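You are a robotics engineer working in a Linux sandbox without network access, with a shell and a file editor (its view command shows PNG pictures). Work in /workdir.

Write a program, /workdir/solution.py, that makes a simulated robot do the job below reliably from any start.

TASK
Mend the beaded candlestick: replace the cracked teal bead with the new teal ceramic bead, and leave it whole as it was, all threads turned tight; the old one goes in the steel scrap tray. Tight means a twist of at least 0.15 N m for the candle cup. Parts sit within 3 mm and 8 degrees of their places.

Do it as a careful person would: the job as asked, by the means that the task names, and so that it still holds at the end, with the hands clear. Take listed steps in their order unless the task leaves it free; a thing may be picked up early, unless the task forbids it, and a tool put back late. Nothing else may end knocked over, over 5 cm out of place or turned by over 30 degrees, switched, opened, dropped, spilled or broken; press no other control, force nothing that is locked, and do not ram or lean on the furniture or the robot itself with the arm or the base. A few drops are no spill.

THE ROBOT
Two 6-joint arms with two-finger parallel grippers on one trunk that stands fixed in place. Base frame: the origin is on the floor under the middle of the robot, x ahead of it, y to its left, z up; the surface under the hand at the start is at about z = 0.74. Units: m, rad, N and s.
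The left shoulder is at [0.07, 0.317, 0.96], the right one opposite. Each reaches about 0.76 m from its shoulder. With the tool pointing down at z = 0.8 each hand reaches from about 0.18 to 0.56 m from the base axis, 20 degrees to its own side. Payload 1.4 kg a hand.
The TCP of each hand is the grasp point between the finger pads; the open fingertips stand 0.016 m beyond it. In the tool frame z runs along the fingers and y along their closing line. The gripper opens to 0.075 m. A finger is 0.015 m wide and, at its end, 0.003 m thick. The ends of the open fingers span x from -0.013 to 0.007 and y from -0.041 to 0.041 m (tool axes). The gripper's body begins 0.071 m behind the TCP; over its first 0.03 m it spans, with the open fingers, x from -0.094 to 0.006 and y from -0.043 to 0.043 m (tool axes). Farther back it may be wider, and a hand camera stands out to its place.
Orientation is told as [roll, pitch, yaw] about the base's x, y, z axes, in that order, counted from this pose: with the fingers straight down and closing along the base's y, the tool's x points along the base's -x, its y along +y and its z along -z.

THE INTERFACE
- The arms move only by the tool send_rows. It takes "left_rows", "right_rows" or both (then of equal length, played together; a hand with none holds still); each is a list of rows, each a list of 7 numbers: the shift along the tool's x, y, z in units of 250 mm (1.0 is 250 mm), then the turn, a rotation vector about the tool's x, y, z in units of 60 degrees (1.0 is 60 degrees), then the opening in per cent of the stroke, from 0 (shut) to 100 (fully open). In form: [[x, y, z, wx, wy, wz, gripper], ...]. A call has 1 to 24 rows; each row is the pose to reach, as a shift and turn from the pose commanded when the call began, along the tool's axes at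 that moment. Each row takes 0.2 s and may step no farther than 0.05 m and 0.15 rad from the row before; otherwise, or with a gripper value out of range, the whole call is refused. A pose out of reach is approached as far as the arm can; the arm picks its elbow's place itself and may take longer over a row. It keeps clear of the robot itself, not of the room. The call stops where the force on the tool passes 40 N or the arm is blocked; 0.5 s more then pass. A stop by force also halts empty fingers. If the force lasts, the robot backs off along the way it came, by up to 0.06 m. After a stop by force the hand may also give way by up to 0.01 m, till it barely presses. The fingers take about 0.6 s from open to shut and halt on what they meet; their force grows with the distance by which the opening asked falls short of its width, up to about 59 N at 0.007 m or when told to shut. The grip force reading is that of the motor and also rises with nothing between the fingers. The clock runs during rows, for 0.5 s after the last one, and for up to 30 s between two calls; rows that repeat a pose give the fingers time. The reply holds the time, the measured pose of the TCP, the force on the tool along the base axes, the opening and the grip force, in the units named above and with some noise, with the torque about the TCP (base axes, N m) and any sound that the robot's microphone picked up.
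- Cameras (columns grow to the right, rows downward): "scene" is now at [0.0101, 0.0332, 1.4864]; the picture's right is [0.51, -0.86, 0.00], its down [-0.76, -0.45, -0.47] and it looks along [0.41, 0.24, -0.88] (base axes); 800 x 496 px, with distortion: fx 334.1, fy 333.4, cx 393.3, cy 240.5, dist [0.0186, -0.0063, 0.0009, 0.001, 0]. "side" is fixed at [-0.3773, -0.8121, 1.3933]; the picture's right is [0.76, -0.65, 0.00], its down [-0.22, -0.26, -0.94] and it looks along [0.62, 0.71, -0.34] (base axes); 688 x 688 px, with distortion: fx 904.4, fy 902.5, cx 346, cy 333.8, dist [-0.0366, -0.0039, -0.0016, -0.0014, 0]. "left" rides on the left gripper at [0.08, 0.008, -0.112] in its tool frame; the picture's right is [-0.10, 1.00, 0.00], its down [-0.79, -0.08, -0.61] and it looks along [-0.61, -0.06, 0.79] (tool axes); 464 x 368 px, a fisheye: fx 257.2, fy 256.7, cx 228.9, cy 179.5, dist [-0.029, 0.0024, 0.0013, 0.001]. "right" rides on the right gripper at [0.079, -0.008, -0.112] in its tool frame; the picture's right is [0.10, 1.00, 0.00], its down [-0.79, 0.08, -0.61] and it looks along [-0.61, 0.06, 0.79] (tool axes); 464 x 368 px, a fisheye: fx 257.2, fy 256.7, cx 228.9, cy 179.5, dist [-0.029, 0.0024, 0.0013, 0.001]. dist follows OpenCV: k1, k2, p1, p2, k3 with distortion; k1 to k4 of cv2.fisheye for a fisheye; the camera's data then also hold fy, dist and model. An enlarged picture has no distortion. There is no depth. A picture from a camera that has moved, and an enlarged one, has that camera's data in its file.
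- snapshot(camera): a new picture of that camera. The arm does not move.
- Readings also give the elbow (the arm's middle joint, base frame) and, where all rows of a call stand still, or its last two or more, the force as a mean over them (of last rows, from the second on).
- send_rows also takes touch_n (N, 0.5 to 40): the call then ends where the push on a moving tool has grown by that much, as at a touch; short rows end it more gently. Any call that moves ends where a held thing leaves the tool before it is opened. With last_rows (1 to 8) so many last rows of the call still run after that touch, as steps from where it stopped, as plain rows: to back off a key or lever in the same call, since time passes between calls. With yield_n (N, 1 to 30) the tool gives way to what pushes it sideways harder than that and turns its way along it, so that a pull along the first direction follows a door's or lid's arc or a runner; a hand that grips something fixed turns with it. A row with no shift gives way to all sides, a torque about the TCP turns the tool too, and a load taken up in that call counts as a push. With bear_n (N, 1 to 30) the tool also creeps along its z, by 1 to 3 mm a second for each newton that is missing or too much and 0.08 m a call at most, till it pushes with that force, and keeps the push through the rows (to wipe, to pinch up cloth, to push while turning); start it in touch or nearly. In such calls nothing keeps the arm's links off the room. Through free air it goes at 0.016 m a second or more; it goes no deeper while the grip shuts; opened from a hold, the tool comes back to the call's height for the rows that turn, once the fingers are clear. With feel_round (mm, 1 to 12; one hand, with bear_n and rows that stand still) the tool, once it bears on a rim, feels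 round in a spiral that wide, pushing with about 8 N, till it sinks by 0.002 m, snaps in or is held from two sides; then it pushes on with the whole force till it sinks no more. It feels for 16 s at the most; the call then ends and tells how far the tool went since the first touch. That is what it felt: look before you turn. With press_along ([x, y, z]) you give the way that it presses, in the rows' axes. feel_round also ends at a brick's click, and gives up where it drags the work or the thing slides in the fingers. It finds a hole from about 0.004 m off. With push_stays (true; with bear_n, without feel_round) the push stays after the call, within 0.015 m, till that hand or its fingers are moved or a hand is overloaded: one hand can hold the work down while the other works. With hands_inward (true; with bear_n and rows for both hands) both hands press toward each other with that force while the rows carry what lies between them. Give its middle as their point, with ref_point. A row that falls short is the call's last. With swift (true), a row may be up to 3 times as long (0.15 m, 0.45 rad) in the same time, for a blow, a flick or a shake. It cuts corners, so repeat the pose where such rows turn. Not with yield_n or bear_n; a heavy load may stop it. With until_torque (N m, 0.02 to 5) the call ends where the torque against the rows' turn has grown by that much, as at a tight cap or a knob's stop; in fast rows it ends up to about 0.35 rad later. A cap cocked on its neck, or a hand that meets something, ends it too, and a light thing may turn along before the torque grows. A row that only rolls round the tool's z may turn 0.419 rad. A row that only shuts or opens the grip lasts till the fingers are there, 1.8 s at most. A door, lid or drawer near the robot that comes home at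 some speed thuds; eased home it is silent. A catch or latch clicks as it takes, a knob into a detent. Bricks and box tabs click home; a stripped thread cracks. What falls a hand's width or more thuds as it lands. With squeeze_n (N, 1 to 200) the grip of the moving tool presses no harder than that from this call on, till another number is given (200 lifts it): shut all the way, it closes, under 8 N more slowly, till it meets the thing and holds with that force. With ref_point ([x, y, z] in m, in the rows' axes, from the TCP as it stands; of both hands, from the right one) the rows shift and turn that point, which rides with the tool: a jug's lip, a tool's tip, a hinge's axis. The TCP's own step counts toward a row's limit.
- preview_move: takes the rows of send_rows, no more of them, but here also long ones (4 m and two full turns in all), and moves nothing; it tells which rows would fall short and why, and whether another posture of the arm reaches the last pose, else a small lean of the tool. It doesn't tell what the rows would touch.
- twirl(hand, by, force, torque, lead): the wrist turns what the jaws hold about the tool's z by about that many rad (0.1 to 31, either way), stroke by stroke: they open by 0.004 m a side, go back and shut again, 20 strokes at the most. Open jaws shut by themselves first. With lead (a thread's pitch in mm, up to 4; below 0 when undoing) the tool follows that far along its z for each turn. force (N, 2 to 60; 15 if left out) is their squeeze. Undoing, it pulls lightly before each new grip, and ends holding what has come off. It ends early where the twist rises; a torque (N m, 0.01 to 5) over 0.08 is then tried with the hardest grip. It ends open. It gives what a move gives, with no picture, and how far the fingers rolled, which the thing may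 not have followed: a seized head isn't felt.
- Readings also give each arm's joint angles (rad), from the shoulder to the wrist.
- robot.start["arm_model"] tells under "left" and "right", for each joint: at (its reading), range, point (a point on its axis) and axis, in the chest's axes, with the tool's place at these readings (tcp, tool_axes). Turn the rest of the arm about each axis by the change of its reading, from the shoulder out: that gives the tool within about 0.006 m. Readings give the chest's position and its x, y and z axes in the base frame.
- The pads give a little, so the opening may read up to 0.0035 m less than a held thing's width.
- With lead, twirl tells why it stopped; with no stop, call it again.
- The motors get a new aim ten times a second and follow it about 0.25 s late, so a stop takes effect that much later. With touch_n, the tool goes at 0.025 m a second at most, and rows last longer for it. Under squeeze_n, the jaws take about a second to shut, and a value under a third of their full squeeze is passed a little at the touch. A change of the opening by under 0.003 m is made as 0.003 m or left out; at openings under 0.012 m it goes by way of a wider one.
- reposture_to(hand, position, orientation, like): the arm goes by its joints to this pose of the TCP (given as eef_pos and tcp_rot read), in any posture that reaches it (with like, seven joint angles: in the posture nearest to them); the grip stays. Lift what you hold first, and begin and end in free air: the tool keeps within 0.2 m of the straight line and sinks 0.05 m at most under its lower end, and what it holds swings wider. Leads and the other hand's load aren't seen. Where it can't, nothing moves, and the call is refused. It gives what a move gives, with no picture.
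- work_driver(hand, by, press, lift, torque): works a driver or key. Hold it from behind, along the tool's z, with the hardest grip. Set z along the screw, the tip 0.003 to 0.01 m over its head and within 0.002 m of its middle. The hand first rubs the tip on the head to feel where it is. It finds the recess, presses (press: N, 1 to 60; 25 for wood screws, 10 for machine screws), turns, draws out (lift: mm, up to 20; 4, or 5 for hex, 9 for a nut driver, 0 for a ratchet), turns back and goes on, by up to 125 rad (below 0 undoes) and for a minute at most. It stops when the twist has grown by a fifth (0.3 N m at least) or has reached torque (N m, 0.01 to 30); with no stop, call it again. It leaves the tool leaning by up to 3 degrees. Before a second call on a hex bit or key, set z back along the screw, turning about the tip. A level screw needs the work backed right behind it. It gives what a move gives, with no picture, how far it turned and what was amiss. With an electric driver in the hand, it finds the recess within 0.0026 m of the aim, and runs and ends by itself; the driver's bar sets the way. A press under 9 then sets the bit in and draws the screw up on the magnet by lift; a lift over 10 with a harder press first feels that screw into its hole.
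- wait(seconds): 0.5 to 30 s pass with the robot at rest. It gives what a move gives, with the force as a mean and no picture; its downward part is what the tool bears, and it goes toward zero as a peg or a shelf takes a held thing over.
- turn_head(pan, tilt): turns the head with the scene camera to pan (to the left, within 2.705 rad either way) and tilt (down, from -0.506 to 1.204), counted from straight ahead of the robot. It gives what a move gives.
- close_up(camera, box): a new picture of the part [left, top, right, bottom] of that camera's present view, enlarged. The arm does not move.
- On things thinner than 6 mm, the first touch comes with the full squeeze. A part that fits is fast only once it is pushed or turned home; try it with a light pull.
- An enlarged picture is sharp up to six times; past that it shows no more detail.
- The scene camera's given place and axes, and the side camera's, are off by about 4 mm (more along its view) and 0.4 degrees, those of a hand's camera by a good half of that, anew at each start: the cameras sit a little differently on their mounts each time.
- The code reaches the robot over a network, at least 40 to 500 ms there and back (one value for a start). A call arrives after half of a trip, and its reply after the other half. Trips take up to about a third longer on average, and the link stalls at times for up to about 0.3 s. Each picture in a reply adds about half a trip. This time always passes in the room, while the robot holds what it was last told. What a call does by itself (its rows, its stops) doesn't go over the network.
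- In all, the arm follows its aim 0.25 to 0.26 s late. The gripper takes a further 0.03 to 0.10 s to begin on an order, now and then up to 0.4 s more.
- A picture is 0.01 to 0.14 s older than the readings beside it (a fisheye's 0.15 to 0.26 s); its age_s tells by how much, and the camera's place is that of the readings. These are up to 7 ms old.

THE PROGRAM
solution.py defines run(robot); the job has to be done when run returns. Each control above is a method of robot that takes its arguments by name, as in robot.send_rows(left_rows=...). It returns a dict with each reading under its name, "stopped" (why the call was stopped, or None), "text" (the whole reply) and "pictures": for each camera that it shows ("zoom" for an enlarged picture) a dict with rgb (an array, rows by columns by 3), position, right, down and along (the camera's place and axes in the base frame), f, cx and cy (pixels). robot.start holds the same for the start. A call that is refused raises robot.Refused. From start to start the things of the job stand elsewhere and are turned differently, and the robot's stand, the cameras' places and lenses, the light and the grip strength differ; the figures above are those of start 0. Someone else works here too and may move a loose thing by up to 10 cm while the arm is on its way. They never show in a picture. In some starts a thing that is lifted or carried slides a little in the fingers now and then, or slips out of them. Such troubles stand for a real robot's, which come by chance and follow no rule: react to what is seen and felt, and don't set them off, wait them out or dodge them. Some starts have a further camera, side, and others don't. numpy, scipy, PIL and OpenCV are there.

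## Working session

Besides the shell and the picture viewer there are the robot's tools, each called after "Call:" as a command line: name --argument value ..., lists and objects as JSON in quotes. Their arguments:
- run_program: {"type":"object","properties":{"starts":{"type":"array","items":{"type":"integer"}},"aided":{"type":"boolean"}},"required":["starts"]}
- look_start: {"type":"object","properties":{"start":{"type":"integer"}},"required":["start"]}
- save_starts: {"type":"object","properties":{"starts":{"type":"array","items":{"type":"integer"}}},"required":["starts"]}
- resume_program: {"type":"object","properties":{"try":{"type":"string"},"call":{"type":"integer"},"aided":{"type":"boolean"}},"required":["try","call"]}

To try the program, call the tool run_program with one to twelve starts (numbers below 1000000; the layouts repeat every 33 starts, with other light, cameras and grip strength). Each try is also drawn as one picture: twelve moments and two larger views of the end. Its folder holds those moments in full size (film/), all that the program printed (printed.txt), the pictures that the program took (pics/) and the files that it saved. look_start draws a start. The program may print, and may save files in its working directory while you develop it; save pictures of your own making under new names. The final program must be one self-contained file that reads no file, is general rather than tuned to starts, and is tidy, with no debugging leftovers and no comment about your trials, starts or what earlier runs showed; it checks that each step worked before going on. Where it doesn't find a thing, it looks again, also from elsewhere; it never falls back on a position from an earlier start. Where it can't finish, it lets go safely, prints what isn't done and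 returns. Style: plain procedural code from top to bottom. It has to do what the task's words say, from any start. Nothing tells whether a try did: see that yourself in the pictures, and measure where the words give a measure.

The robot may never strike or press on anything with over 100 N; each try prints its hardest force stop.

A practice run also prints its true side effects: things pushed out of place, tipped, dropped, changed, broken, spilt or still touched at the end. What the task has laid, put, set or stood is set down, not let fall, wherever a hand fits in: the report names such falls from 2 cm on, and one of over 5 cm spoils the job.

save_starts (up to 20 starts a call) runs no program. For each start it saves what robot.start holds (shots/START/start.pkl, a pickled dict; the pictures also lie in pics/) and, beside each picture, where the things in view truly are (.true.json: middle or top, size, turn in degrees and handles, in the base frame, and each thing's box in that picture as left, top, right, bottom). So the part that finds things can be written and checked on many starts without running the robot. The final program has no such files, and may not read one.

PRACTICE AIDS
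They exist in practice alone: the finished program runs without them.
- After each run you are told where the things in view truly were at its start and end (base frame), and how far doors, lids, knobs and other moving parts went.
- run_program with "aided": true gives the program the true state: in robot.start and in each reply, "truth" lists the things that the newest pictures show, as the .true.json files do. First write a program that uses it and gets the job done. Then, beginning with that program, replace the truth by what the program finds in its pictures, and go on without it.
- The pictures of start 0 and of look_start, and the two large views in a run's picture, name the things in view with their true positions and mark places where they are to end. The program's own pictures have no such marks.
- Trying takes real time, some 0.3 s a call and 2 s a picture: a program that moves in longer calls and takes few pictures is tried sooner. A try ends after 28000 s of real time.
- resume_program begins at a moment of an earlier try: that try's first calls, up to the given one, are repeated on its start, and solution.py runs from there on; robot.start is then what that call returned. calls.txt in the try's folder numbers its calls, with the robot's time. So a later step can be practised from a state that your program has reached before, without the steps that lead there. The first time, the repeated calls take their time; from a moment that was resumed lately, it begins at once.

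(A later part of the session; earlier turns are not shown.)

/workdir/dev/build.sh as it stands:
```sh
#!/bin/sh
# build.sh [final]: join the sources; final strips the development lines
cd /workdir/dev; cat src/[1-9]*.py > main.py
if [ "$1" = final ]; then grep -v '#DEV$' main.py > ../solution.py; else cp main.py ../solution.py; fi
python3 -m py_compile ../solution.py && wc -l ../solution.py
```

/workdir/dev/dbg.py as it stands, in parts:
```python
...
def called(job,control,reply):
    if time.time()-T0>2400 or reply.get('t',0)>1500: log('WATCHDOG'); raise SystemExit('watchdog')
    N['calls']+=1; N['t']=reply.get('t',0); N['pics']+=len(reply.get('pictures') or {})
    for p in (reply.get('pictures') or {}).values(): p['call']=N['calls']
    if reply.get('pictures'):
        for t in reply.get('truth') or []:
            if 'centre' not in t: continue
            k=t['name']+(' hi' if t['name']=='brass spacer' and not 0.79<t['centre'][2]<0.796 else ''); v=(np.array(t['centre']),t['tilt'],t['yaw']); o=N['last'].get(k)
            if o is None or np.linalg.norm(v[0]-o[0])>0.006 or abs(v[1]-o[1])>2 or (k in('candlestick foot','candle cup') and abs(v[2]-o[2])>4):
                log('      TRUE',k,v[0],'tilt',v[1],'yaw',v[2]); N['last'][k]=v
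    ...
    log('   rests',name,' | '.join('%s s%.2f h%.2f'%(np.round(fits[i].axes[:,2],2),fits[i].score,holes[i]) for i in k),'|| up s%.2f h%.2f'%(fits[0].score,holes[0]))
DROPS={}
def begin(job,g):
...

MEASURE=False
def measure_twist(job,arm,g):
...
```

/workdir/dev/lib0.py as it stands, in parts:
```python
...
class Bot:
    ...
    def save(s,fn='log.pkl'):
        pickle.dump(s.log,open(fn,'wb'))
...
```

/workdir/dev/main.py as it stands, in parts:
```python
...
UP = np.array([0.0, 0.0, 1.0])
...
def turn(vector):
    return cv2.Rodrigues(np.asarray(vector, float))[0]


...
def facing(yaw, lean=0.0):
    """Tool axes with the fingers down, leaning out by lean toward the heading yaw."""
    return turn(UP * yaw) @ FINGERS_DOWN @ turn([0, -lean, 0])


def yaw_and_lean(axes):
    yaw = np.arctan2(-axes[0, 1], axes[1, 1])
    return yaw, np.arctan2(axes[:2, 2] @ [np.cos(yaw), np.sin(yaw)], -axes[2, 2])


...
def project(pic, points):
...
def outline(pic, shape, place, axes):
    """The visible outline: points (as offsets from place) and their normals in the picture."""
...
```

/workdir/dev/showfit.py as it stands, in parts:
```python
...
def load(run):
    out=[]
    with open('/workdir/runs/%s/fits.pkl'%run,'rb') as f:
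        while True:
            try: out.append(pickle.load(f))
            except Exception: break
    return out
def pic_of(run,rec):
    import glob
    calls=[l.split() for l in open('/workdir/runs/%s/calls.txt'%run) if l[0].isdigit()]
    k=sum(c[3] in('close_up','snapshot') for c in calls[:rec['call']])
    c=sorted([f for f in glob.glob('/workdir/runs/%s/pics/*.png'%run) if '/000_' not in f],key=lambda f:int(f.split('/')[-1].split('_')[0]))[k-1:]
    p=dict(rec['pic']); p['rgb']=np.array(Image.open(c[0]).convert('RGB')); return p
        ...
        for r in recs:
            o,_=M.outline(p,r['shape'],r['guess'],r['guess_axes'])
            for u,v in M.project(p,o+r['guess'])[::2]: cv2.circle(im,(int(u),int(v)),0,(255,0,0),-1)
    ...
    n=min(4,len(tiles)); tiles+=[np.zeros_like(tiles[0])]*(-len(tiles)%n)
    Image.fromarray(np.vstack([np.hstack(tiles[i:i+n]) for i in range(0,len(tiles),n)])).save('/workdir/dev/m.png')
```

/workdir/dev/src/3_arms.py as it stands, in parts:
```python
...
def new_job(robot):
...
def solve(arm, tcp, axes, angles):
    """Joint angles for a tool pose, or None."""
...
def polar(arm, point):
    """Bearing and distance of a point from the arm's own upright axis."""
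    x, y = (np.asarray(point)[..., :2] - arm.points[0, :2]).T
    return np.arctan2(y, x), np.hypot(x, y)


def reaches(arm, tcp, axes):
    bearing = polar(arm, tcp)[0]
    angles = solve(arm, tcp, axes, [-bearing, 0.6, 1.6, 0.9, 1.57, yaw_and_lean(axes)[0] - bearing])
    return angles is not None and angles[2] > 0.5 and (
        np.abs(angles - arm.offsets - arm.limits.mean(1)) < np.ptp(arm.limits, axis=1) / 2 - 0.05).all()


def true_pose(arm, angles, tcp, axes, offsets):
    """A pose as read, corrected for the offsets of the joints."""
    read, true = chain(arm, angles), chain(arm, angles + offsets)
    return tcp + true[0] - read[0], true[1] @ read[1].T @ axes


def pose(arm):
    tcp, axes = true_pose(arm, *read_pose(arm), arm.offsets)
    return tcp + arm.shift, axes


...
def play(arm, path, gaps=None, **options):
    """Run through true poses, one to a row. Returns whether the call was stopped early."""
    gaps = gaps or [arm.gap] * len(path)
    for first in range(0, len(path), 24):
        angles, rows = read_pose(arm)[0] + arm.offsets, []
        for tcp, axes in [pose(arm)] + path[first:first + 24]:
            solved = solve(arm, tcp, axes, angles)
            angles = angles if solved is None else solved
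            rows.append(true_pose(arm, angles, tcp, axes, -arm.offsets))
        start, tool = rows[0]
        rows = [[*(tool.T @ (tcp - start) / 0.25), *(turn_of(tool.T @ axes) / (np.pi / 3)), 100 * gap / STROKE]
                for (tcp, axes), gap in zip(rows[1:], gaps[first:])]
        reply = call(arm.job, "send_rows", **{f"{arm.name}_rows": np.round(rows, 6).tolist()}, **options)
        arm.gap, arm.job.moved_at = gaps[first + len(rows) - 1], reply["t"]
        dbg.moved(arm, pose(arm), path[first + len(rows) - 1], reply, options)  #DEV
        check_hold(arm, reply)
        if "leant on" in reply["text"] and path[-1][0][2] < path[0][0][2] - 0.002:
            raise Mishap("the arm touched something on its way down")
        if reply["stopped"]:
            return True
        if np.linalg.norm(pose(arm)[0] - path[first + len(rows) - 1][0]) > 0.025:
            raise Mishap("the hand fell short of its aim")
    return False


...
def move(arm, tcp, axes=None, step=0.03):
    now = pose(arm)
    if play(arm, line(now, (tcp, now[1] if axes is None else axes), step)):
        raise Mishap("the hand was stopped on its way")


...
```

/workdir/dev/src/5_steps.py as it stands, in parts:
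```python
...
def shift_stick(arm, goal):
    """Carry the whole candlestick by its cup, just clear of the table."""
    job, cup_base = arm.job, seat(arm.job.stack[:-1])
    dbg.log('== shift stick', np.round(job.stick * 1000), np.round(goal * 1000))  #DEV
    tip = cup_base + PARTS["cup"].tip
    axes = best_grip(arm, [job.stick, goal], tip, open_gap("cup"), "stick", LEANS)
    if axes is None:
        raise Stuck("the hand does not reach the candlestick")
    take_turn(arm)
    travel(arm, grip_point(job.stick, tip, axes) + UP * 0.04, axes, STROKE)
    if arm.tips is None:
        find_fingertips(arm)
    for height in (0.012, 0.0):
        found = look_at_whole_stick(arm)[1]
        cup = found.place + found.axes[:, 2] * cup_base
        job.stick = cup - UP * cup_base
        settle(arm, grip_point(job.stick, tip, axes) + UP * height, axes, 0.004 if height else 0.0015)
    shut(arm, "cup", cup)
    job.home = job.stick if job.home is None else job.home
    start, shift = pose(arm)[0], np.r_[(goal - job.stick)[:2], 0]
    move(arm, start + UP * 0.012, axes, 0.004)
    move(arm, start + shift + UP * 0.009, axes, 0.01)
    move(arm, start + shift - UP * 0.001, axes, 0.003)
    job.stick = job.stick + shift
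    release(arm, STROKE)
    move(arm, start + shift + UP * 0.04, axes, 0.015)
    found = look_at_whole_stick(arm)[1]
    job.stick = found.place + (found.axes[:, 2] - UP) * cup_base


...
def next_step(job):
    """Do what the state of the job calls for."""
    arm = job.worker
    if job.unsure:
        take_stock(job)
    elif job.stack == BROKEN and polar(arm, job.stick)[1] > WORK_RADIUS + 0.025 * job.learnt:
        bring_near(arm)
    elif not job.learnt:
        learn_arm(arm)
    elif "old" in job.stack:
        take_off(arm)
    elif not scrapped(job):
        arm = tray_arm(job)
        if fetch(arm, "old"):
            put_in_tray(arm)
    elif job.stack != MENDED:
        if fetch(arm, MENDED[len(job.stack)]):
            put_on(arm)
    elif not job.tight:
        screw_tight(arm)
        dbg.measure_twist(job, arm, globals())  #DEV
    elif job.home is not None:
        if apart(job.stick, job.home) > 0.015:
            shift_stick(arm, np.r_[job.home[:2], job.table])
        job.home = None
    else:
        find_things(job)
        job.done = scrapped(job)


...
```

```bash
cd /workdir; cat > dev/ed.py <<'EOF'
H,V,A,B,S=['/workdir/dev/src/%s.py'%n for n in('1_head','2_vision','3_arms','4_bench','5_steps')]
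def sub(p,a,b):
    s=open(p).read(); assert s.count(a)==1,(p,a,s.count(a)); open(p,'w').write(s.replace(a,b))
def between(p,a,b,new):
    s=open(p).read(); assert s.count(a)==1,(a,s.count(a)); i=s.index(a); j=s.index(b,i); open(p,'w').write(s[:i]+new+s[j:])
EOF
python3 - <<'EOF'
import sys; sys.path.insert(0,'/workdir/dev')
from ed import *
between(A,'def reaches(','def true_pose','''def reaches(arm, tcp, axes, margin=0.05):
    bearing = polar(arm, tcp)[0]
    angles = solve(arm, tcp, axes, [-bearing, 0.6, 1.6, 0.9, 1.57, yaw_and_lean(axes)[0] - bearing])
    return angles is not None and angles[2] > 0.5 and (
        np.abs(angles - arm.offsets - arm.limits.mean(1)) < np.ptp(arm.limits, axis=1) / 2 - margin).all()


def eased(arm, tcp, axes):
    """A pose, with the fingers leaning out a little if the wrist cannot bend far enough for it."""
    bearing = polar(arm, tcp)[0]
    for lean in np.arange(0, 0.2, 0.015):
        leaning = turn(lean * np.array([np.sin(bearing), -np.cos(bearing), 0])) @ axes
        if reaches(arm, tcp, leaning, 0.025):
            return tcp, leaning
    return tcp, axes


''')
sub(A,"for tcp, axes in [pose(arm)] + path[first:first + 24]:","for tcp, axes in [pose(arm)] + [eased(arm, *row) for row in path[first:first + 24]]:")
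between(S,"    start, shift = pose(arm)[0], np.r_[(goal","    job.stick = job.stick + shift","""    start, shift = pose(arm)[0], np.r_[(goal - job.stick)[:2], 0]
    move(arm, start + UP * 0.02, axes, 0.005)
    sag, sagging = pose(arm)[0] - start - UP * 0.02, pose(arm)[1]
    move(arm, start + shift + UP * 0.01, axes, 0.01)
    move(arm, start + shift, axes, 0.003)
    move(arm, start + shift + sag, sagging, 0.003)   # the arm springs back as the table takes the weight
""")
sub(S,"WORK_RADIUS + 0.025 * job.learnt","WORK_RADIUS + 0.012 * job.learnt")
s=open('/workdir/dev/dbg.py').read()
s=s.replace("time.time()-T0>2400 or reply.get('t',0)>1500","time.time()-T0>4500 or reply.get('t',0)>3000")
s=s.replace("DROPS={}","DROPS={'cup':1,'white':1,'red':1,'spacer':1,'old':1}").replace("MEASURE=False","MEASURE=True")
open('/workdir/dev/dbg.py','w').write(s)
EOF
sh dev/build.sh; cd dev; python3 - <<'EOF'
import pickle,types,numpy as np,main as M,time
st=pickle.load(open('/workdir/shots/5/start.pkl','rb'))
job=M.new_job(types.SimpleNamespace(start=st)); a=job.arms[0]
print(np.round(a.limits,2))
a.offsets=np.radians([0,-.23,-.22,-4.57,-.11,3.98]); a.shift=np.array([-.02,.011,0])
for r in (.36,.38,.395,.41):
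    out=[]
    for z in (.915,.925,.935,.95):
        for tw in (0,1.2):
            tcp=np.array([.06+r,.3,z]); t=time.time(); e=M.eased(a,tcp,M.facing(tw)); out.append('%.3f'%np.linalg.norm(e[1][:2,2]))
    print(r,out,time.time()-t)
EOF
```

```text
1577 ../solution.py
[[-2.58  3.02]
 [-1.54  2.06]
 [ 0.03  3.05]
 [-1.54  1.54]
 [ 0.03  3.11]
 [-2.06  2.06]]
0.36 ['0.000', '0.000', '0.000', '0.000', '0.000', '0.000', '0.000', '0.000'] 0.0005528926849365234
0.38 ['0.000', '0.000', '0.000', '0.000', '0.000', '0.000', '0.015', '0.000'] 0.0005679130554199219
0.395 ['0.000', '0.000', '0.000', '0.000', '0.015', '0.000', '0.060', '0.000'] 0.0006816387176513672
0.41 ['0.015', '0.000', '0.030', '0.000', '0.060', '0.000', '0.090', '0.030'] 0.0020647048950195312
```

Call:
run_program --starts '[0,4,5,27]' --aided true

```text
start 0: the program ran to its end; ended at 1016 s after 534 calls; force stops 0; side effects: none; picture: runs/023_start0/film.png
truly, at the start (base frame, m): candlestick foot middle [0.467, 0.384, 0.817], turned -48.0 degrees; blue ceramic bead middle [0.467, 0.384, 0.774], turned -48.0 degrees; brass spacer middle [0.467, 0.384, 0.793], turned -48.0 degrees; teal ceramic bead middle [0.429, 0.186, 0.755], turned 38.0 degrees; brass spacer middle [0.467, 0.384, 0.836], turned -48.0 degrees; red melon bead middle [0.467, 0.384, 0.853], turned -48.0 degrees; white ceramic bead middle [0.467, 0.384, 0.874], turned -48.0 degrees; candle cup middle [0.467, 0.384, 0.902], turned -48.0 degrees; cracked teal bead middle [0.467, 0.384, 0.814], turned -48.0 degrees; w scrap tray top [0.44, -0.05, 0.744], turned -90.0 degrees; steel scrap tray middle [0.44, -0.05, 0.75], turned -90.0 degrees; pack of steel rods middle [0.825, -0.23, 0.77], turned -87.0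 degrees
truly, at the end (base frame, m): candlestick foot middle [0.433, 0.369, 0.817], turned -47.0 degrees; blue ceramic bead middle [0.433, 0.369, 0.774], turned -47.0 degrees; brass spacer middle [0.433, 0.369, 0.793], turned -47.0 degrees; teal ceramic bead middle [0.433, 0.368, 0.814], turned 37.0 degrees; brass spacer middle [0.382, 0.302, 0.746], turned -110.0 degrees; red melon bead middle [0.378, 0.393, 0.756], turned -172.0 degrees; white ceramic bead middle [0.409, 0.486, 0.749], turned -44.0 degrees; candle cup middle [0.436, 0.617, 0.76], turned -10.0 degrees; cracked teal bead middle [0.438, -0.05, 0.759], turned 137.0 degrees; w scrap tray top [0.44, -0.05, 0.744], turned -90.0 degrees
Looking again, because the cup part slipped out of the fingers.
Looking again, because the white part slipped out of the fingers.
Looking again, because the red part slipped out of the fingers.
Looking again, because the spacer part slipped out of the fingers.
Looking again, because the old part slipped out of the fingers.
Looking again, because the spacer part is not where it was.
Looking again, because the spacer part is not where it was.
Looking again, because the spacer part is not where it was.
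Looking again, because the spacer part is not where it was.
Looking again, because the spacer part is not where it was.
Looking again, because the spacer part is not where it was.
Looking again, because the spacer part is not where it was.
Looking again, because the spacer part is not where it was.
Looking again, because the spacer part is not where it was.
Looking again, because the spacer part is not where it was.
Looking again, because the spacer part is not where it was.
Looking again, because the spacer part is not where it was.
Looking again, because the spacer part is not where it was.
Looking again, because the spacer part is not where it was.
Looking again, because the spacer part is not where it was.
Looking again, because the spacer part is not where it was.
Looking again, because the spacer part is not where it was.
Looking again, because the spacer part is not where it was.
Looking again, because the spacer part is not where it was.
Looking again, because the spacer part is not where it was.
Looking again, because the spacer part is not where it was.
Looking again, because the spacer part is not where it was.
Looking again, because the spacer part is not where it was.
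Looking again, because the spacer part is not where it was.
Looking again, because the spacer part is not where it was.
Not done, because the spacer part is not where it was: the candlestick is not rebuilt with the new bead, the cup is not tight.

start 4: the program ran to its end; ended at 1146 s after 685 calls; force stops 0; side effects: none; picture: runs/023_start4/film.png
truly, at the start (base frame, m): candlestick foot middle [0.335, 0.139, 0.817], turned -107.0 degrees; blue ceramic bead middle [0.335, 0.139, 0.774], turned -107.0 degrees; brass spacer middle [0.335, 0.139, 0.793], turned -107.0 degrees; teal ceramic bead middle [0.31, 0.318, 0.755], turned -15.0 degrees; brass spacer middle [0.335, 0.139, 0.836], turned -107.0 degrees; red melon bead middle [0.335, 0.139, 0.853], turned -107.0 degrees; white ceramic bead middle [0.335, 0.139, 0.874], turned -107.0 degrees; candle cup middle [0.335, 0.139, 0.902], turned -107.0 degrees; cracked teal bead middle [0.335, 0.139, 0.814], turned -107.0 degrees; w scrap tray top [0.44, -0.05, 0.744], turned -90.0 degrees; steel scrap tray middle [0.44, -0.05, 0.75], turned -90.0 degrees; leaflet middle [0.647, 0.215, 0.873], turned -96.0 degrees; pack of steel rods middle [0.825, -0.23, 0.77], turned -87.0 degrees
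truly, at the end (base frame, m): candlestick foot middle [0.334, 0.137, 0.817], turned -109.0 degrees; blue ceramic bead middle [0.334, 0.137, 0.774], turned -109.0 degrees; brass spacer middle [0.334, 0.137, 0.793], turned -109.0 degrees; teal ceramic bead middle [0.334, 0.138, 0.814], turned -80.0 degrees; brass spacer middle [0.334, 0.136, 0.836], turned -116.0 degrees; red melon bead middle [0.334, 0.137, 0.853], turned 169.0 degrees; white ceramic bead middle [0.334, 0.137, 0.874], turned -87.0 degrees; candle cup middle [0.334, 0.137, 0.902], turned 75.0 degrees; cracked teal bead middle [0.444, -0.055, 0.759], turned -108.0 degrees; w scrap tray top [0.44, -0.05, 0.744], turned -90.0 degrees
Looking again, because the cup part slipped out of the fingers.
Looking again, because the white part slipped out of the fingers.
Looking again, because the red part slipped out of the fingers.
Looking again, because the spacer part slipped out of the fingers.
Looking again, because the old part slipped out of the fingers.
Looking again, because the spacer part is not where it was.
Looking again, because the cup part is not where it was.
Looking again, because the cup part is not where it was.
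Looking again, because the cup part is not where it was.
Looking again, because the cup part is not where it was.
Looking again, because the cup part is not where it was.
Done: the new bead is on, the cup is tight and the cracked bead is in the tray.

start 5: the program ran to its end; ended at 1099 s after 633 calls; force stops 0; side effects: none; picture: runs/023_start5/film.png
truly, at the start (base frame, m): candlestick foot middle [0.451, 0.18, 0.817], turned -99.0 degrees; blue ceramic bead middle [0.451, 0.18, 0.774], turned -99.0 degrees; brass spacer middle [0.451, 0.18, 0.793], turned -99.0 degrees; teal ceramic bead middle [0.494, 0.386, 0.755], turned 157.0 degrees; brass spacer middle [0.451, 0.18, 0.836], turned -99.0 degrees; red melon bead middle [0.451, 0.18, 0.853], turned -99.0 degrees; white ceramic bead middle [0.451, 0.18, 0.874], turned -99.0 degrees; candle cup middle [0.451, 0.18, 0.902], turned -99.0 degrees; cracked teal bead middle [0.451, 0.18, 0.814], turned -99.0 degrees; w scrap tray top [0.59, -0.05, 0.744], turned -90.0 degrees; steel scrap tray middle [0.59, -0.05, 0.75], turned -90.0 degrees
truly, at the end (base frame, m): candlestick foot middle [0.448, 0.18, 0.817], turned -97.0 degrees; blue ceramic bead middle [0.448, 0.18, 0.774], turned -97.0 degrees; brass spacer middle [0.448, 0.18, 0.793], turned -97.0 degrees; teal ceramic bead middle [0.448, 0.18, 0.814], turned 9.0 degrees; brass spacer middle [0.449, 0.181, 0.836], turned 107.0 degrees; red melon bead middle [0.447, 0.18, 0.853], turned -95.0 degrees; white ceramic bead middle [0.448, 0.18, 0.874], turned -65.0 degrees; candle cup middle [0.448, 0.18, 0.902], turned -162.0 degrees; cracked teal bead middle [0.592, -0.052, 0.759], turned 35.0 degrees; w scrap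 tray top [0.59, -0.05, 0.744], turned -90.0 degrees
Looking again, because the cup part slipped out of the fingers.
Looking again, because the white part slipped out of the fingers.
Looking again, because the red part slipped out of the fingers.
Looking again, because the spacer part slipped out of the fingers.
Looking again, because the old part slipped out of the fingers.
Looking again, because the old part is not where it was.
Looking again, because the old part is not where it was.
Looking again, because the white part is not where it was.
Looking again, because the white part is not where it was.
Done: the new bead is on, the cup is tight and the cracked bead is in the tray.

start 27: the program ran to its end; ended at 571 s after 315 calls; force stops 0; side effects: none; picture: runs/023_start27/film.png
truly, at the start (base frame, m): candlestick foot middle [0.458, -0.021, 0.817], turned -124.0 degrees; blue ceramic bead middle [0.458, -0.021, 0.774], turned -124.0 degrees; brass spacer middle [0.458, -0.021, 0.793], turned -124.0 degrees; teal ceramic bead middle [0.543, 0.127, 0.755], turned 44.0 degrees; brass spacer middle [0.458, -0.021, 0.836], turned -124.0 degrees; red melon bead middle [0.458, -0.021, 0.853], turned -124.0 degrees; white ceramic bead middle [0.458, -0.021, 0.874], turned -124.0 degrees; candle cup middle [0.458, -0.021, 0.902], turned -124.0 degrees; cracked teal bead middle [0.458, -0.021, 0.814], turned -124.0 degrees; w scrap tray top [0.54, -0.2, 0.744], turned -90.0 degrees; steel scrap tray middle [0.54, -0.2, 0.75], turned -90.0 degrees
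truly, at the end (base frame, m): candlestick foot middle [0.379, -0.084, 0.817], turned -123.0 degrees; blue ceramic bead middle [0.379, -0.084, 0.774], turned -123.0 degrees; brass spacer middle [0.379, -0.084, 0.793], turned -123.0 degrees; teal ceramic bead middle [0.379, -0.083, 0.814], turned 24.0 degrees; brass spacer middle [0.385, -0.206, 0.746], turned -124.0 degrees; red melon bead middle [0.456, -0.204, 0.751], turned -42.0 degrees; white ceramic bead middle [0.442, -0.068, 0.749], turned -68.0 degrees; candle cup middle [0.381, -0.152, 0.76], turned -113.0 degrees; cracked teal bead middle [0.537, -0.204, 0.759], turned 147.0 degrees; w scrap tray top [0.54, -0.2, 0.744], turned -90.0 degrees
Looking again, because the cup part slipped out of the fingers.
Looking again, because the white part slipped out of the fingers.
Looking again, because the red part slipped out of the fingers.
Looking again, because the spacer part slipped out of the fingers.
Looking again, because the old part slipped out of the fingers.
Not done, because no hand reaches the spacer part: the candlestick is not rebuilt with the new bead, the cup is not tight.
```

```bash
cd /workdir; f(){ grep -a -E '^(==|!!|UNDO|spot (new|old|cup|red|white|spacer).*\]$)|   at |TRUE (brass spacer hi|red|white|candle cup|cracked|teal).*0\.7[0-7][0-9]? *\]' runs/023_start$1/log.txt | cut -c1-${2:-130}; }; f 0 | sed -n '1,75p'; echo; f 27 | tail -22
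```

```text
      TRUE teal ceramic bead [0.429 0.186 0.755] tilt 0 yaw 38.0
spot new [427. 191. 740.] 2 [426.8 190.6 740.2]
== shift stick [465. 389. 740.] [435. 365. 740.]
== take off cup
== set cup left [390. 470. 739.] [0.48 0.  ]
!! MISHAP the cup part slipped out of the fingers
      TRUE candle cup [0.436 0.617 0.76 ] tilt 38 yaw -10.0
spot new [427. 191. 740.] 1 [426.8 190.6 740.2]
spot cup [442. 634. 739.] 32 [432.8 628.8 739.7]
== take off white
== set white left [390. 470. 739.] [0.48 0.  ]
!! MISHAP the white part slipped out of the fingers
      TRUE white ceramic bead [0.409 0.486 0.749] tilt 0 yaw -44.0
spot new [427. 191. 739.] 1 [427.2 190.8 739.4]
spot cup [433. 629. 739.] 1 [432.7 628.8 739.7]
spot white [410. 496. 739.] 26 [408.3 493.8 739.4]
== take off red
== set red left [330. 410. 739.] [0.79 0.  ]
!! MISHAP the red part slipped out of the fingers
      TRUE red melon bead [0.378 0.393 0.756] tilt 149 yaw -172.0
spot new [427. 191. 739.] 1 [427.2 190.8 739.4]
spot cup [433. 629. 739.] 1 [432.7 628.8 739.7]
spot white [408. 494. 739.] 1 [408.3 493.7 739.4]
spot red [379. 404. 739.] 1 [378.9 402.1 739.3]
== take off spacer
== set spacer left [345. 290. 739.] [-0.44  0.  ]
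!! MISHAP the spacer part slipped out of the fingers
      TRUE brass spacer hi [0.382 0.302 0.746] tilt 180 yaw -110.0
spot new [427. 191. 739.] 1 [427.2 190.8 739.4]
spot cup [433. 629. 739.] 1 [432.7 628.8 739.7]
spot white [408. 494. 739.] 1 [408.2 493.7 739.4]
spot red [379. 402. 739.] 1 [379.  402.2 739.3]
spot spacer [464. 650. 739.] 81 [458.8 635.1 739.7]
== take off old
!! MISHAP the old part slipped out of the fingers
      TRUE cracked teal bead [0.467 0.305 0.755] tilt 180 yaw -46.0
spot new [427. 191. 739.] 1 [427.2 190.8 739.4]
spot cup [433. 629. 739.] 1 [432.7 628.7 739.7]
spot white [408. 494. 739.] 1 [408.3 493.7 739.4]
spot red [379. 402. 739.] 1 [379.  402.1 739.3]
spot spacer [459. 635. 739.] 1 [458.7 634.9 739.7]
spot old [471. 313. 739.] 4 [466.8 310.6 739.5]
== pick old left [467. 311. 739.] [1.58 0.6 ] [0. 0. 1.]
   at [469.  301.3 739.3] [-0.   -0.01  1.  ]
   at [468.7 300.3 739.2] [-0.   -0.03  1.  ]
== set old left [405.  80. 739.] [-0.57  0.6 ]
== pick old left [405.  80. 739.] [-1.37  0.  ] [0. 0. 1.]
   at [406.8  79.8 739.8] [-0. -0.  1.]
   at [406.5  79.9 740. ] [0.01 0.   1.  ]
== set old left [436. -57. 741.] [-2.31  0.  ]
== pick new left [427. 191. 739.] [-0.29  0.  ] [0. 0. 1.]
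      TRUE cracked teal bead [ 0.438 -0.05   0.759] tilt 180 yaw 137.0
   at [428.7 182.9 738.8] [-0. -0.  1.]
   at [428.6 182.2 739.5] [-0.01  0.    1.  ]
== put on new
== pick spacer left [459. 635. 739.] [0.03 0.3 ] [1.   0.03 0.09]
!! MISHAP the spacer part is not where it was
spot cup [433. 629. 739.] 1 [432.7 628.7 739.7]
spot white [408. 494. 739.] 1 [408.2 493.7 739.4]
spot red [379. 402. 739.] 1 [379.  402.1 739.3]
spot spacer [459. 635. 739.] 1 [458.8 634.9 739.7]
spot old [436. -57. 741.] 1 [436.4 -47.5 741.7]
== pick spacer left [459. 635. 739.] [0.03 0.3 ] [0.99 0.03 0.1 ]
!! MISHAP the spacer part is not where it was
spot cup [433. 629. 739.] 1 [432.7 628.7 739.7]
spot white [408. 494. 739.] 1 [408.3 493.8 739.4]
spot red [379. 402. 739.] 1 [379.  402.2 739.3]
spot spacer [459. 635. 739.] 1 [458.8 634.9 739.7]
spot old [436. -47. 739.] 1 [437.6 -47.6 739.7]
== pick spacer left [459. 635. 739.] [0.03 0.3 ] [0.99 0.03 0.1 ]
!! MISHAP the spacer part is not where it was
spot cup [433. 629. 739.] 1 [432.7 628.7 739.7]
spot white [408. 494. 739.] 1 [408.2 493.8 739.4]
spot red [379. 402. 739.] 1 [379.  402.2 739.3]
spot spacer [459. 635. 739.] 1 [458.7 634.8 739.7]

spot spacer [382. -35. 741.] 1 [381.9 -34.9 740.5]
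spot old [ 439. -119.  741.] 2 [ 439.6 -118.2  741.2]
== pick old right [ 440. -118.  741.] [0.05 0.15] [0. 0. 1.]
   at [ 439.9 -114.8  740.2] [-0.  0.  1.]
   at [ 438.8 -112.9  740.4] [-0.01  0.01  1.  ]
== set old right [ 390. -265.  741.] [0.11 0.15]
      TRUE white ceramic bead [ 0.442 -0.068  0.749] tilt 0 yaw -68.0
== pick old right [ 390. -265.  741.] [0.11 0.  ] [0. 0. 1.]
   at [ 388.9 -267.4  739.5] [-0. -0.  1.]
   at [ 389.1 -266.4  738.8] [-0.01 -0.01  1.  ]
== set old right [ 533. -205.  743.] [0.2  0.15]
== pick new left [552. 133. 741.] [-0.33  0.3 ] [0. 0. 1.]
      TRUE cracked teal bead [ 0.537 -0.204  0.759] tilt 180 yaw 147.0
   at [549.4 122.3 743.2] [-0.01 -0.    1.  ]
   at [545.3 118.4 744.2] [-0.02  0.01  1.  ]
== set new left [360.  50. 741.] [-0.69  0.3 ]
== pick new right [360.  50. 741.] [0.06 0.  ] [0. 0. 1.]
      TRUE teal ceramic bead [0.359 0.062 0.755] tilt 0 yaw 22.0
   at [355.9  62.3 742.3] [-0.  0.  1.]
   at [354.   64.2 743.4] [-0.01 -0.01  1.  ]
== put on new
!! STUCK no hand reaches the spacer part
```

```bash
cd /workdir; grep -a -E '^(UNDO|tight)' runs/023_start*/log.txt | cut -c1-330; for s in 0 4 5; do echo; echo $s; grep -a -B6 'not where it was' runs/023_start$s/log.txt | grep -aE '^(==|!!|   rests|   is|   at|    #)' | cut -c1-190 | awk '/^    #/{printf "%s ", $1; next}{print}' | head -$((s==0?12:32)); done
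```

```text
runs/023_start4/log.txt:tight? 142.88 True turned 0.06
runs/023_start4/log.txt:UNDO -46:-0.31(17) -42:-0.37(17) -38:-0.27(16) -34:-0.29(17) -30:-0.36(16) -26:-0.35(16) -21:-0.31(17) -17:-0.27(18) -12:-0.27(17) -8:-0.28(17) -4:-0.20(17) 0:-0.25(19) 5:-0.19(16) 9:-0.22(17)
runs/023_start4/log.txt:tight? 142.92 True turned 0.06
runs/023_start5/log.txt:tight? 142.93 True turned 0.02
runs/023_start5/log.txt:UNDO -32:-0.19(15) -29:-0.32(16) -24:-0.39(18) -21:-0.27(16) -16:-0.26(17) -12:-0.25(17) -7:-0.25(17) -3:-0.21(18) 2:-0.19(17) 6:-0.27(20) 10:-0.16(17) 14:-0.12(16) 19:-0.11(16) 23:-0.08(15)
runs/023_start5/log.txt:tight? 142.97 True turned 0.25

0
   is new score 0.78 colour 0.92
== pick spacer left [459. 635. 739.] [0.03 0.3 ] [1.   0.03 0.09]
#257    rests spacer [-0.87  0.49 -0.1 ] s0.25 h0.50 | [ 1.   -0.03 -0.01] s0.19 h0.11 | [ 0.85  0.52 -0.  ] s0.18 h0.09 | [-0.  0.  1.] s0.18 h0.00 || up s0.18 h0.00
   is spacer score 0.25 colour 0.40
!! MISHAP the spacer part is not where it was
   is old score 0.72 colour 0.91
== pick spacer left [459. 635. 739.] [0.03 0.3 ] [0.99 0.03 0.1 ]
#268    rests spacer [-0.84  0.53 -0.08] s0.21 h0.50 | [0.86 0.5  0.04] s0.21 h0.11 | [ 0.54  0.84 -0.01] s0.21 h0.00 | [-0.  0.  1.] s0.17 h0.00 || up s0.17 h0.00
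   is spacer score 0.21 colour 0.33
!! MISHAP the spacer part is not where it was
   is old score 0.69 colour 0.90
== pick spacer left [459. 635. 739.] [0.03 0.3 ] [0.99 0.03 0.1 ]

4
#328 == pick spacer left [285.  35. 739.] [-0.87  0.  ] [0. 0. 1.]
#329    rests spacer [0.5  0.87 0.01] s0.17 h0.00 | [-0.01  1.    0.03] s0.09 h0.01 | [0.86 0.51 0.02] s0.09 h0.00 | [ 0. -0.  1.] s0.05 h0.00 || up s0.05 h0.00
   is spacer score 0.17 colour 0.00
!! MISHAP the spacer part is not where it was
   is white score 0.69 colour 0.91
== pick cup left [510. 268. 739.] [-1.34  0.6 ] [-0.22  0.93 -0.3 ]
#447    rests cup [ 0.01  0.   -1.  ] s0.25 h0.00 | [-0.5   0.82 -0.27] s0.22 h0.00 | [ 0.04  0.97 -0.26] s0.21 h0.00 | [ 0. -0.  1.] s0.17 h0.00 || up s0.17 h0.00
   is cup score 0.25 colour 0.95
!! MISHAP the cup part is not where it was
   is cup score 0.58 colour 1.00
== pick cup left [512. 271. 739.] [-1.33  0.6 ] [-0.22  0.93 -0.3 ]
#464    rests cup [-0.    0.01 -1.  ] s0.24 h0.00 | [ 0.02 -0.65  0.76] s0.23 h0.00 | [ 0.06  0.96 -0.28] s0.21 h0.00 | [-0.51  0.82 -0.27] s0.21 h0.00 || up s0.17 h0.00
   is cup score 0.24 colour 0.90
!! MISHAP the cup part is not where it was
   is cup score 0.58 colour 0.99
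== pick cup left [512. 271. 739.] [-1.33  0.15] [-0.22  0.93 -0.3 ]
#481    rests cup [-0.06  0.95 -0.32] s0.20 h0.00 | [ 0.96  0.02 -0.29] s0.19 h0.00 | [ 0.47 -0.85 -0.25] s0.18 h0.00 | [-0.43  0.84 -0.33] s0.17 h0.00 || up s0.12 h0.00
   is cup score 0.20 colour 1.00
!! MISHAP the cup part is not where it was
   is cup score 0.59 colour 1.00
== pick cup left [512. 271. 739.] [-1.33  0.6 ] [-0.22  0.93 -0.3 ]
#498    rests cup [ 0.01 -0.66  0.75] s0.24 h0.00 | [-0.    0.01 -1.  ] s0.23 h0.00 | [-0.5   0.82 -0.28] s0.22 h0.00 | [ 0.02 -0.97 -0.26] s0.21 h0.00 || up s0.17 h0.00
   is cup score 0.24 colour 0.94
!! MISHAP the cup part is not where it was
#518 == pick cup left [435. 215. 739.] [ 1.  -0.3] [-0.48 -0.76  0.44]
#519    rests cup [ 0.83  0.51 -0.22] s0.17 h0.00 | [-0. -0.  1.] s0.12 h0.00 | [-0.48  0.82 -0.31] s0.15 h0.00 | [ 0.43  0.86 -0.26] s0.14 h0.00 || up s0.12 h0.00
   is cup score 0.17 colour 1.00
!! MISHAP the cup part is not where it was

5
== pick old left [489.  65. 740.] [-0.5   0.15] [0. 0. 1.]
#209 #210    rests old [-0. -0.  1.] s0.24 h0.50 | [-0.01  1.    0.01] s0.25 h0.07 | [ 0.88  0.48 -0.06] s0.23 h0.00 | [0.52 0.85 0.  ] s0.19 h0.05 || up s0.24 h0.50
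   is old score 0.24 colour 0.95
!! MISHAP the old part is not where it was
#242    rests old [0. 0. 1.] s0.05 h0.00 | [ 0.01  1.   -0.03] s0.06 h0.01 | [-0.86  0.5   0.03] s0.06 h0.00 | [-0.49  0.87  0.  ] s0.05 h0.00 || up s0.05 h0.00
   is old score 0.05 colour 0.00
!! MISHAP the old part is not where it was
   is red score 0.67 colour 0.92
== pick white left [627. 284. 740.] [-0.03  0.45] [0. 0. 1.]
#356    rests white [-0.    1.    0.05] s0.24 h0.00 | [ 0.53  0.85 -0.04] s0.20 h0.00 | [0.87 0.49 0.  ] s0.18 h0.01 | [ 1.   -0.01 -0.03] s0.15 h0.00 || up s0.10 h0.01
   is white score 0.24 colour 0.63
!! MISHAP the white part is not where it was
   is old score 0.65 colour 0.99
== pick white left [627. 284. 740.] [-0.43  0.45] [0. 0. 1.]
#365    rests white [-0.1   0.99  0.09] s0.31 h0.00 | [0.87 0.5  0.  ] s0.19 h0.26 | [ 0.48  0.88 -0.03] s0.23 h0.01 | [-0.87  0.49  0.  ] s0.21 h0.00 || up s0.13 h0.00
   is white score 0.31 colour 0.84
!! MISHAP the white part is not where it was
```

```bash
cd /workdir; cat > dev/showbest.py <<'EOF'
"""showbest.py run:call ... -> dev/m.png with the best-scoring outline of each picture"""
import sys,cv2,numpy as np
sys.path.insert(0,'/workdir/dev')
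from showfit import *
tiles=[]; cache={}
for a in sys.argv[1:]:
    run,call=a.split(':'); call=int(call)
    if run not in cache: cache={run:load(run)}
    recs=[r for r in cache[run] if r['call']==call]
    if not recs: print('none',a); continue
    p=pic_of(run,recs[0]); im=p['rgb'].copy(); r=max(recs,key=lambda r:r['score'])
    o,_=M.outline(p,recs[0]['shape'],recs[0]['guess'],recs[0]['guess_axes'])
    for u,v in M.project(p,o+recs[0]['guess'])[::2]: cv2.circle(im,(int(u),int(v)),0,(255,0,0),-1)
    for (u,v),w in zip(r['pixels'],r['worth']): cv2.circle(im,(int(u),int(v)),1,(0,255,0) if w>0.4 else (255,0,255),-1)
    im=cv2.resize(im,(400,400)); cv2.putText(im,a+' %.2f'%r['score'],(4,14),0,0.45,(0,0,255),1); tiles.append(im)
n=min(4,len(tiles)); tiles+=[np.zeros_like(tiles[0])]*(-len(tiles)%n)
Image.fromarray(np.vstack([np.hstack(tiles[i:i+n]) for i in range(0,len(tiles),n)])).save('/workdir/dev/m.png')
EOF
python3 dev/showbest.py 023_start0:258 023_start0:263 023_start4:448 023_start4:482 023_start4:520 023_start5:211 023_start5:357 023_start5:366; grep -a -B7 -A4 '^== pick old left \[489' runs/023_start5/log.txt | cut -c1-200;  grep -a  'TRUE cracked' runs/023_start5/log.txt | tail -6; grep -a  'TRUE white' runs/023_start5/log.txt | tail -6;  grep -a  'TRUE candle cup' runs/023_start4/log.txt | grep -av 'tilt 0' | tail
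```

```text
spot red [562. 201. 740.] 1 [561.8 200.7 739.7]
   rests spacer [-0. -0.  1.] s0.71 h0.50 | [ 0.87  0.49 -0.01] s0.49 h0.00 | [ 0.53  0.85 -0.04] s0.47 h0.00 | [ 1.    0.02 -0.  ] s0.42 h0.00 || up s0.71 h0.50
   is spacer score 0.71 colour 0.84
spot spacer [530. 259. 740.] 1 [529.7 258.5 739.9]
   rests old [ 0. -0.  1.] s0.69 h0.50 | [ 1.   -0.01 -0.08] s0.57 h0.00 | [ 0.86  0.51 -0.06] s0.46 h0.07 | [-0.87  0.49  0.04] s0.43 h0.01 || up s0.69 h0.50
   is old score 0.69 colour 0.98
spot old [490.  66. 740.] 2 [488.6  65.2 740. ]
== pick old left [489.  65. 740.] [-0.5   0.15] [0. 0. 1.]
    #209 t394 l p[479.7  65.  822.6] e[-7.4 -1.1 -1.4] a1.5 y-29 F[-4  2  0] Tz0.04 g61.4/0   
    #210 t395 l p[488.8  65.3 823.9] e[ 1.7 -0.7 -0.1] a0.3 y-29 F[ 4 -2  0] Tz0.02 g61.4/0   
   rests old [-0. -0.  1.] s0.24 h0.50 | [-0.01  1.    0.01] s0.25 h0.07 | [ 0.88  0.48 -0.06] s0.23 h0.00 | [0.52 0.85 0.  ] s0.19 h0.05 || up s0.24 h0.50
   is old score 0.24 colour 0.95
--
spot red [562. 201. 740.] 1 [561.8 200.7 739.7]
   rests spacer [-0. -0.  1.] s0.71 h0.50 | [ 0.53  0.85 -0.04] s0.48 h0.00 | [ 0.87  0.5  -0.01] s0.48 h0.00 | [ 1.    0.01 -0.  ] s0.43 h0.00 || up s0.71 h0.50
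   is spacer score 0.71 colour 0.84
spot spacer [530. 259. 740.] 1 [529.7 258.5 739.9]
   rests old [ 0. -0.  1.] s0.69 h0.50 | [ 1.   -0.   -0.09] s0.57 h0.00 | [ 0.86  0.5  -0.06] s0.47 h0.06 | [-0.88  0.47  0.05] s0.44 h0.02 || up s0.69 h0.50
   is old score 0.69 colour 0.98
spot old [489.  65. 740.] 1 [488.8  65.2 739.9]
== pick old left [489.  65. 740.] [-0.1   0.15] [0. 0. 1.]
    #223 t418 l p[465.5  74.1 857.4] e[-3.5 -1.2  2. ] a0.6 y-6 F[0 1 2] Tz0.06 g61.4/0   
    #224 t420 l p[482.6  65.2 817.3] e[-4.5 -0.2 -6.7] a1.0 y-6 F[ 8 -4  0] Tz0.00 g61.4/0   
   rests old [-0. -0.  1.] s0.67 h0.50 | [ 0.98 -0.02 -0.19] s0.50 h0.00 | [ 0.86  0.49 -0.14] s0.30 h0.07 | [ 0.45  0.89 -0.  ] s0.31 h0.03 || up s0.67 h0.50
   is old score 0.67 colour 0.99
      TRUE cracked teal bead [0.489 0.063 0.755] tilt 180 yaw -63.0
      TRUE cracked teal bead [ 0.401 -0.055  0.807] tilt 179 yaw -34.0
      TRUE cracked teal bead [ 0.47  -0.012  0.755] tilt 180 yaw -33.0
      TRUE cracked teal bead [ 0.427 -0.131  0.936] tilt 158 yaw 28.0
      TRUE cracked teal bead [ 0.587 -0.053  0.818] tilt 157 yaw 36.0
      TRUE cracked teal bead [ 0.592 -0.052  0.759] tilt 180 yaw 35.0
      TRUE white ceramic bead [0.478 0.297 0.749] tilt 0 yaw -108.0
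      TRUE white ceramic bead [0.42  0.171 0.919] tilt 3 yaw -63.0
      TRUE white ceramic bead [0.419 0.176 0.908] tilt 2 yaw -63.0
      TRUE white ceramic bead [0.42  0.178 0.897] tilt 2 yaw -63.0
      TRUE white ceramic bead [0.421 0.177 0.874] tilt 0 yaw -63.0
      TRUE white ceramic bead [0.448 0.18  0.874] tilt 0 yaw -65.0
      TRUE candle cup [0.5  0.28 0.76] tilt 107 yaw 26.0
      TRUE candle cup [0.429 0.221 0.828] tilt 65 yaw 130.0
      TRUE candle cup [0.455 0.248 0.76 ] tilt 41 yaw 116.0
      TRUE candle cup [0.391 0.25  0.834] tilt 1 yaw 81.0
      TRUE candle cup [0.336 0.14  0.928] tilt 1 yaw 162.0
```

View /workdir/dev/m.png

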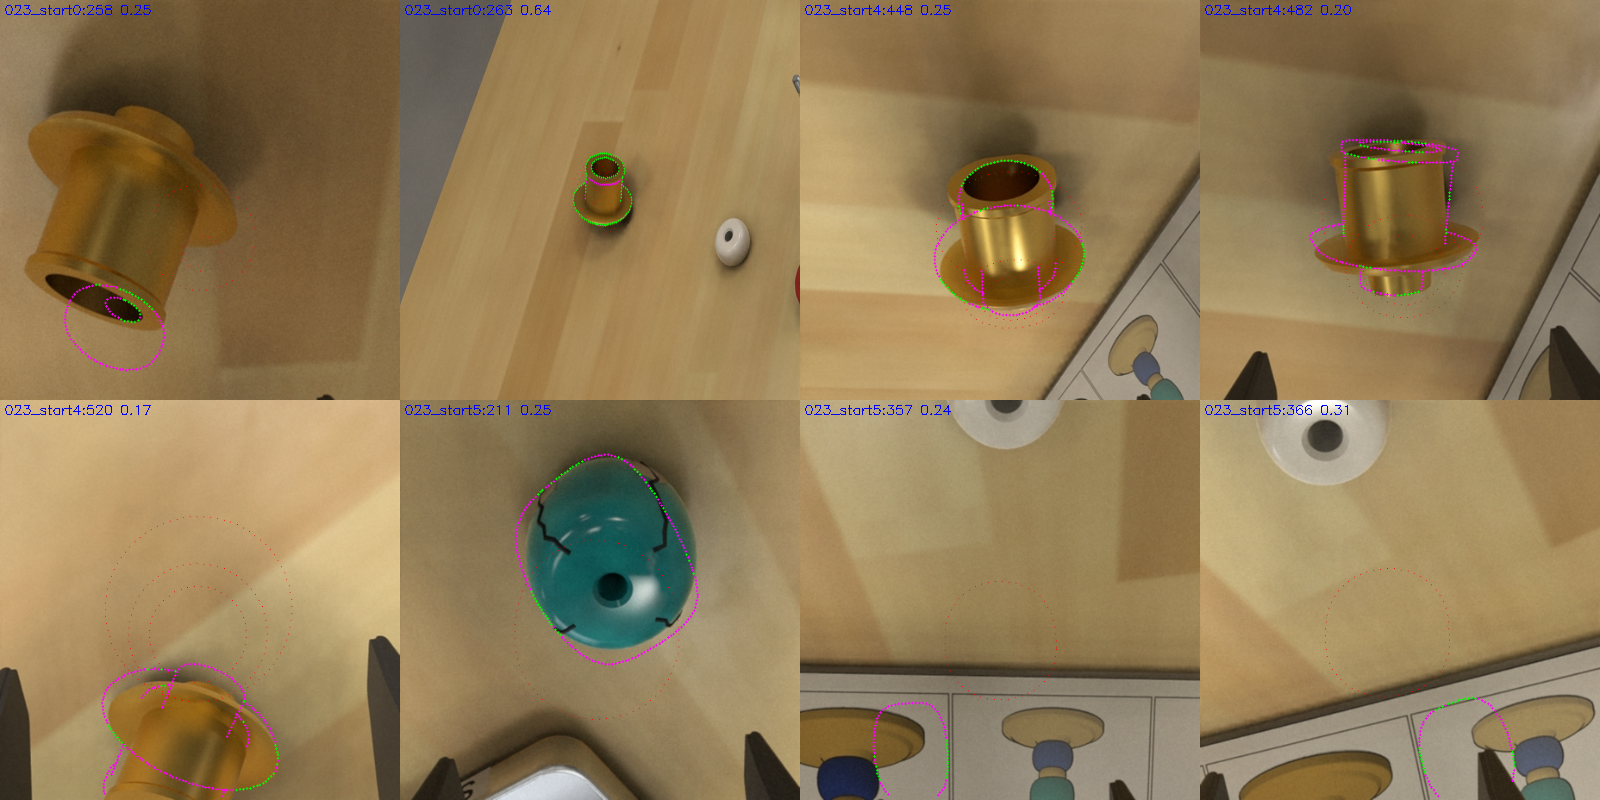

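```bash
cd /workdir; for s in 0 27 5 4; do echo "--- $s"; awk '/^!! MISHAP the (spacer|white) part slipped/{on=1} /^==/{on=0} on' runs/023_start$s/log.txt | grep -aE '^(!!|spot (spacer|white)|   is (spacer|white)|      TRUE (white|brass spacer hi))' | cut -c1-100 | awk '/^   is/{printf "%s %s | ", $4,$6; next}{print}'; done; grep -a 'held' runs/022_start*/log.txt | python3 -c "
import sys,re,numpy as np
for l in sys.stdin:
    m=re.search(r'start(\d+).*held (\w+) \[(.*?)\] was \[(.*?)\] tilt \[(.*?)\]',l); a,b,t=[np.array(x.split(),float) for x in m.groups()[2:]]
    if np.abs(a-b).max()>1.6 or np.abs(t).max()>3.5: print(m.group(1),m.group(2),np.round(a-b,1),t)
"
```

```text
--- 0
!! MISHAP the white part slipped out of the fingers
      TRUE white ceramic bead [0.409 0.486 0.749] tilt 0 yaw -44.0
0.16 0.95 | spot white [ 907. -124.  739.] 26 None
0.26 1.00 | spot white [ 880. -373.  739.] 26 None
0.12 0.28 | spot white [892. -49. 739.] 26 None
0.68 0.94 | spot white [410. 496. 739.] 26 [408.3 493.8 739.4]
!! MISHAP the spacer part slipped out of the fingers
      TRUE brass spacer hi [0.382 0.302 0.746] tilt 180 yaw -110.0
0.69 0.94 | spot white [408. 494. 739.] 1 [408.2 493.7 739.4]
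0.54 1.00 | spot spacer [464. 650. 739.] 81 [458.8 635.1 739.7]
--- 27
!! MISHAP the white part slipped out of the fingers
      TRUE white ceramic bead [ 0.44  -0.119  0.749] tilt 0 yaw -124.0
0.36 0.17 | spot white [ 455. -116.  741.] 18 None
0.22 1.00 | spot white [299. -20. 741.] 18 None
0.43 0.86 | spot white [ 907. -393.  741.] 18 [ 919.4 -392.7  740.8]
!! MISHAP the spacer part slipped out of the fingers
      TRUE brass spacer hi [ 0.385 -0.206  0.746] tilt 0 yaw -124.0
0.45 0.88 | spot white [ 448. -116.  741.] 1 [ 447.4 -115.6  740.8]
0.21 0.86 | spot spacer [414. -45. 741.] 73 None
0.44 0.01 | spot spacer [900. 474. 741.] 73 None
0.41 1.00 | spot spacer [370. -42. 741.] 73 [381.8 -34.9 740.6]
--- 5
!! MISHAP the white part slipped out of the fingers
      TRUE white ceramic bead [0.626 0.28  0.749] tilt 0 yaw -96.0
0.72 0.95 | spot white [633. 284. 740.] 14 [626.5 284.2 739.9]
!! MISHAP the spacer part slipped out of the fingers
      TRUE brass spacer hi [0.53  0.254 0.746] tilt 180 yaw -122.0
0.71 0.95 | spot white [627. 284. 740.] 1 [626.6 284.2 739.8]
0.27 1.00 | spot spacer [422. 221. 740.] 60 None
0.25 0.92 | spot spacer [402. 387. 740.] 60 None
0.70 0.84 | spot spacer [526. 260. 740.] 60 [529.6 258.5 739.9]
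--- 4
!! MISHAP the white part slipped out of the fingers
      TRUE white ceramic bead [0.455 0.219 0.749] tilt 0 yaw -106.0
0.17 0.36 | spot white [ 904. -116.  739.] 28 None
0.16 0.97 | spot white [907. -54. 739.] 28 None
0.74 0.93 | spot white [467. 215. 739.] 28 [464.2 214.4 738.7]
!! MISHAP the spacer part slipped out of the fingers
      TRUE brass spacer hi [0.346 0.02  0.746] tilt 0 yaw -108.0
0.74 0.93 | spot white [464. 214. 739.] 1 [464.2 214.4 738.7]
0.25 1.00 | spot spacer [345. 174. 739.] 79 None
0.39 1.00 | spot spacer [506. 285. 739.] 79 None
0.47 0.00 | spot spacer [799. 618. 739.] 79 None
0.42 0.01 | spot spacer [ 831. -310.  739.] 79 None
0.30 0.00 | spot spacer [380. 112. 739.] 79 None
0.25 0.00 | spot spacer [571. 407. 739.] 79 None
0.27 1.00 | spot spacer [347. 176. 739.] 79 None
0.29 0.77 | spot spacer [509. 278. 739.] 79 None
0.26 0.03 | spot spacer [ 826. -181.  739.] 79 None
0.19 0.00 | spot spacer [816. 533. 739.] 79 None
0.39 0.03 | spot spacer [ 833. -307.  739.] 79 None
0.24 0.00 | spot spacer [573. 409. 739.] 79 None
0.25 1.00 | spot spacer [340. 171. 739.] 92 None
0.28 1.00 | spot spacer [504. 285. 739.] 92 None
0.36 0.01 | spot spacer [794. 612. 739.] 92 None
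0.28 0.02 | spot spacer [ 821. -184.  739.] 92 None
0.32 0.00 | spot spacer [380. 111. 739.] 92 None
0.26 0.00 | spot spacer [568. 404. 739.] 92 None
0.28 1.00 | spot spacer [356. 172. 739.] 67 None
0.73 0.81 | spot spacer [348.  17. 739.] 67 [355.3  13.7 739.2]
13 white [-2.   1.   1.5] [-0.1  0.7]
13 spacer [ 1.2  0.  -1.7] [0.8 0. ]
13 old [-0.7 -0.2 -1.2] [-18.9  17.1]
13 new [-0.2  0.1  0. ] [-3.7  0. ]
13 new [-0.1 -0.1 -0.1] [-4.1  0.7]
13 white [-1.8 -0.9  1.5] [-0.2  0.2]
2 old [-0.6 -0.5  0.7] [-24.   20.1]
2 cup [ 1.3 -0.7  6.9] [-0.6  2.5]
25 red [0.  0.  1.6] [-1.  -1.4]
25 new [ 1.4  0.3 -2.8] [-1.2 -2.9]
25 red [ 1.7 -0.4  0.1] [-0.2  0.2]
28 spacer [ 0.7 -0.3 -1.7] [-1.   0.8]
28 old [-0.2  0.4 -0.4] [-29.4  17.7]
28 new [-2.4 -0.1 -1. ] [-0.7 -0.5]
28 cup [-2.5  0.3  0.9] [-0.3 -0.1]
3 spacer [ 1.7  0.3 -1.4] [ 0.9 -0.8]
3 old [-0.9  0.5 -0.4] [-16.8   8.3]
3 new [-0.2  0.1  0. ] [-4.4  1.9]
5 spacer [ 1.4  0.8 -2. ] [0.8 0.6]
5 old [-0.6  1.7  2.6] [-3.6  2.6]
5 old [-0.9  0.3 -1.4] [-17.6 -21.3]
5 spacer [-1.7  0.1  0.5] [-0.1 -0.2]
5 white [-0.8  0.   2.8] [-0.3  0.3]
6 old [-0.6 -0.2 -0.4] [-15.7  18.4]
6 white [-1.1  0.3  2. ] [-0.1  0.2]
9 spacer [ 0.6 -0.4 -1.8] [-0.7  0.7]
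```

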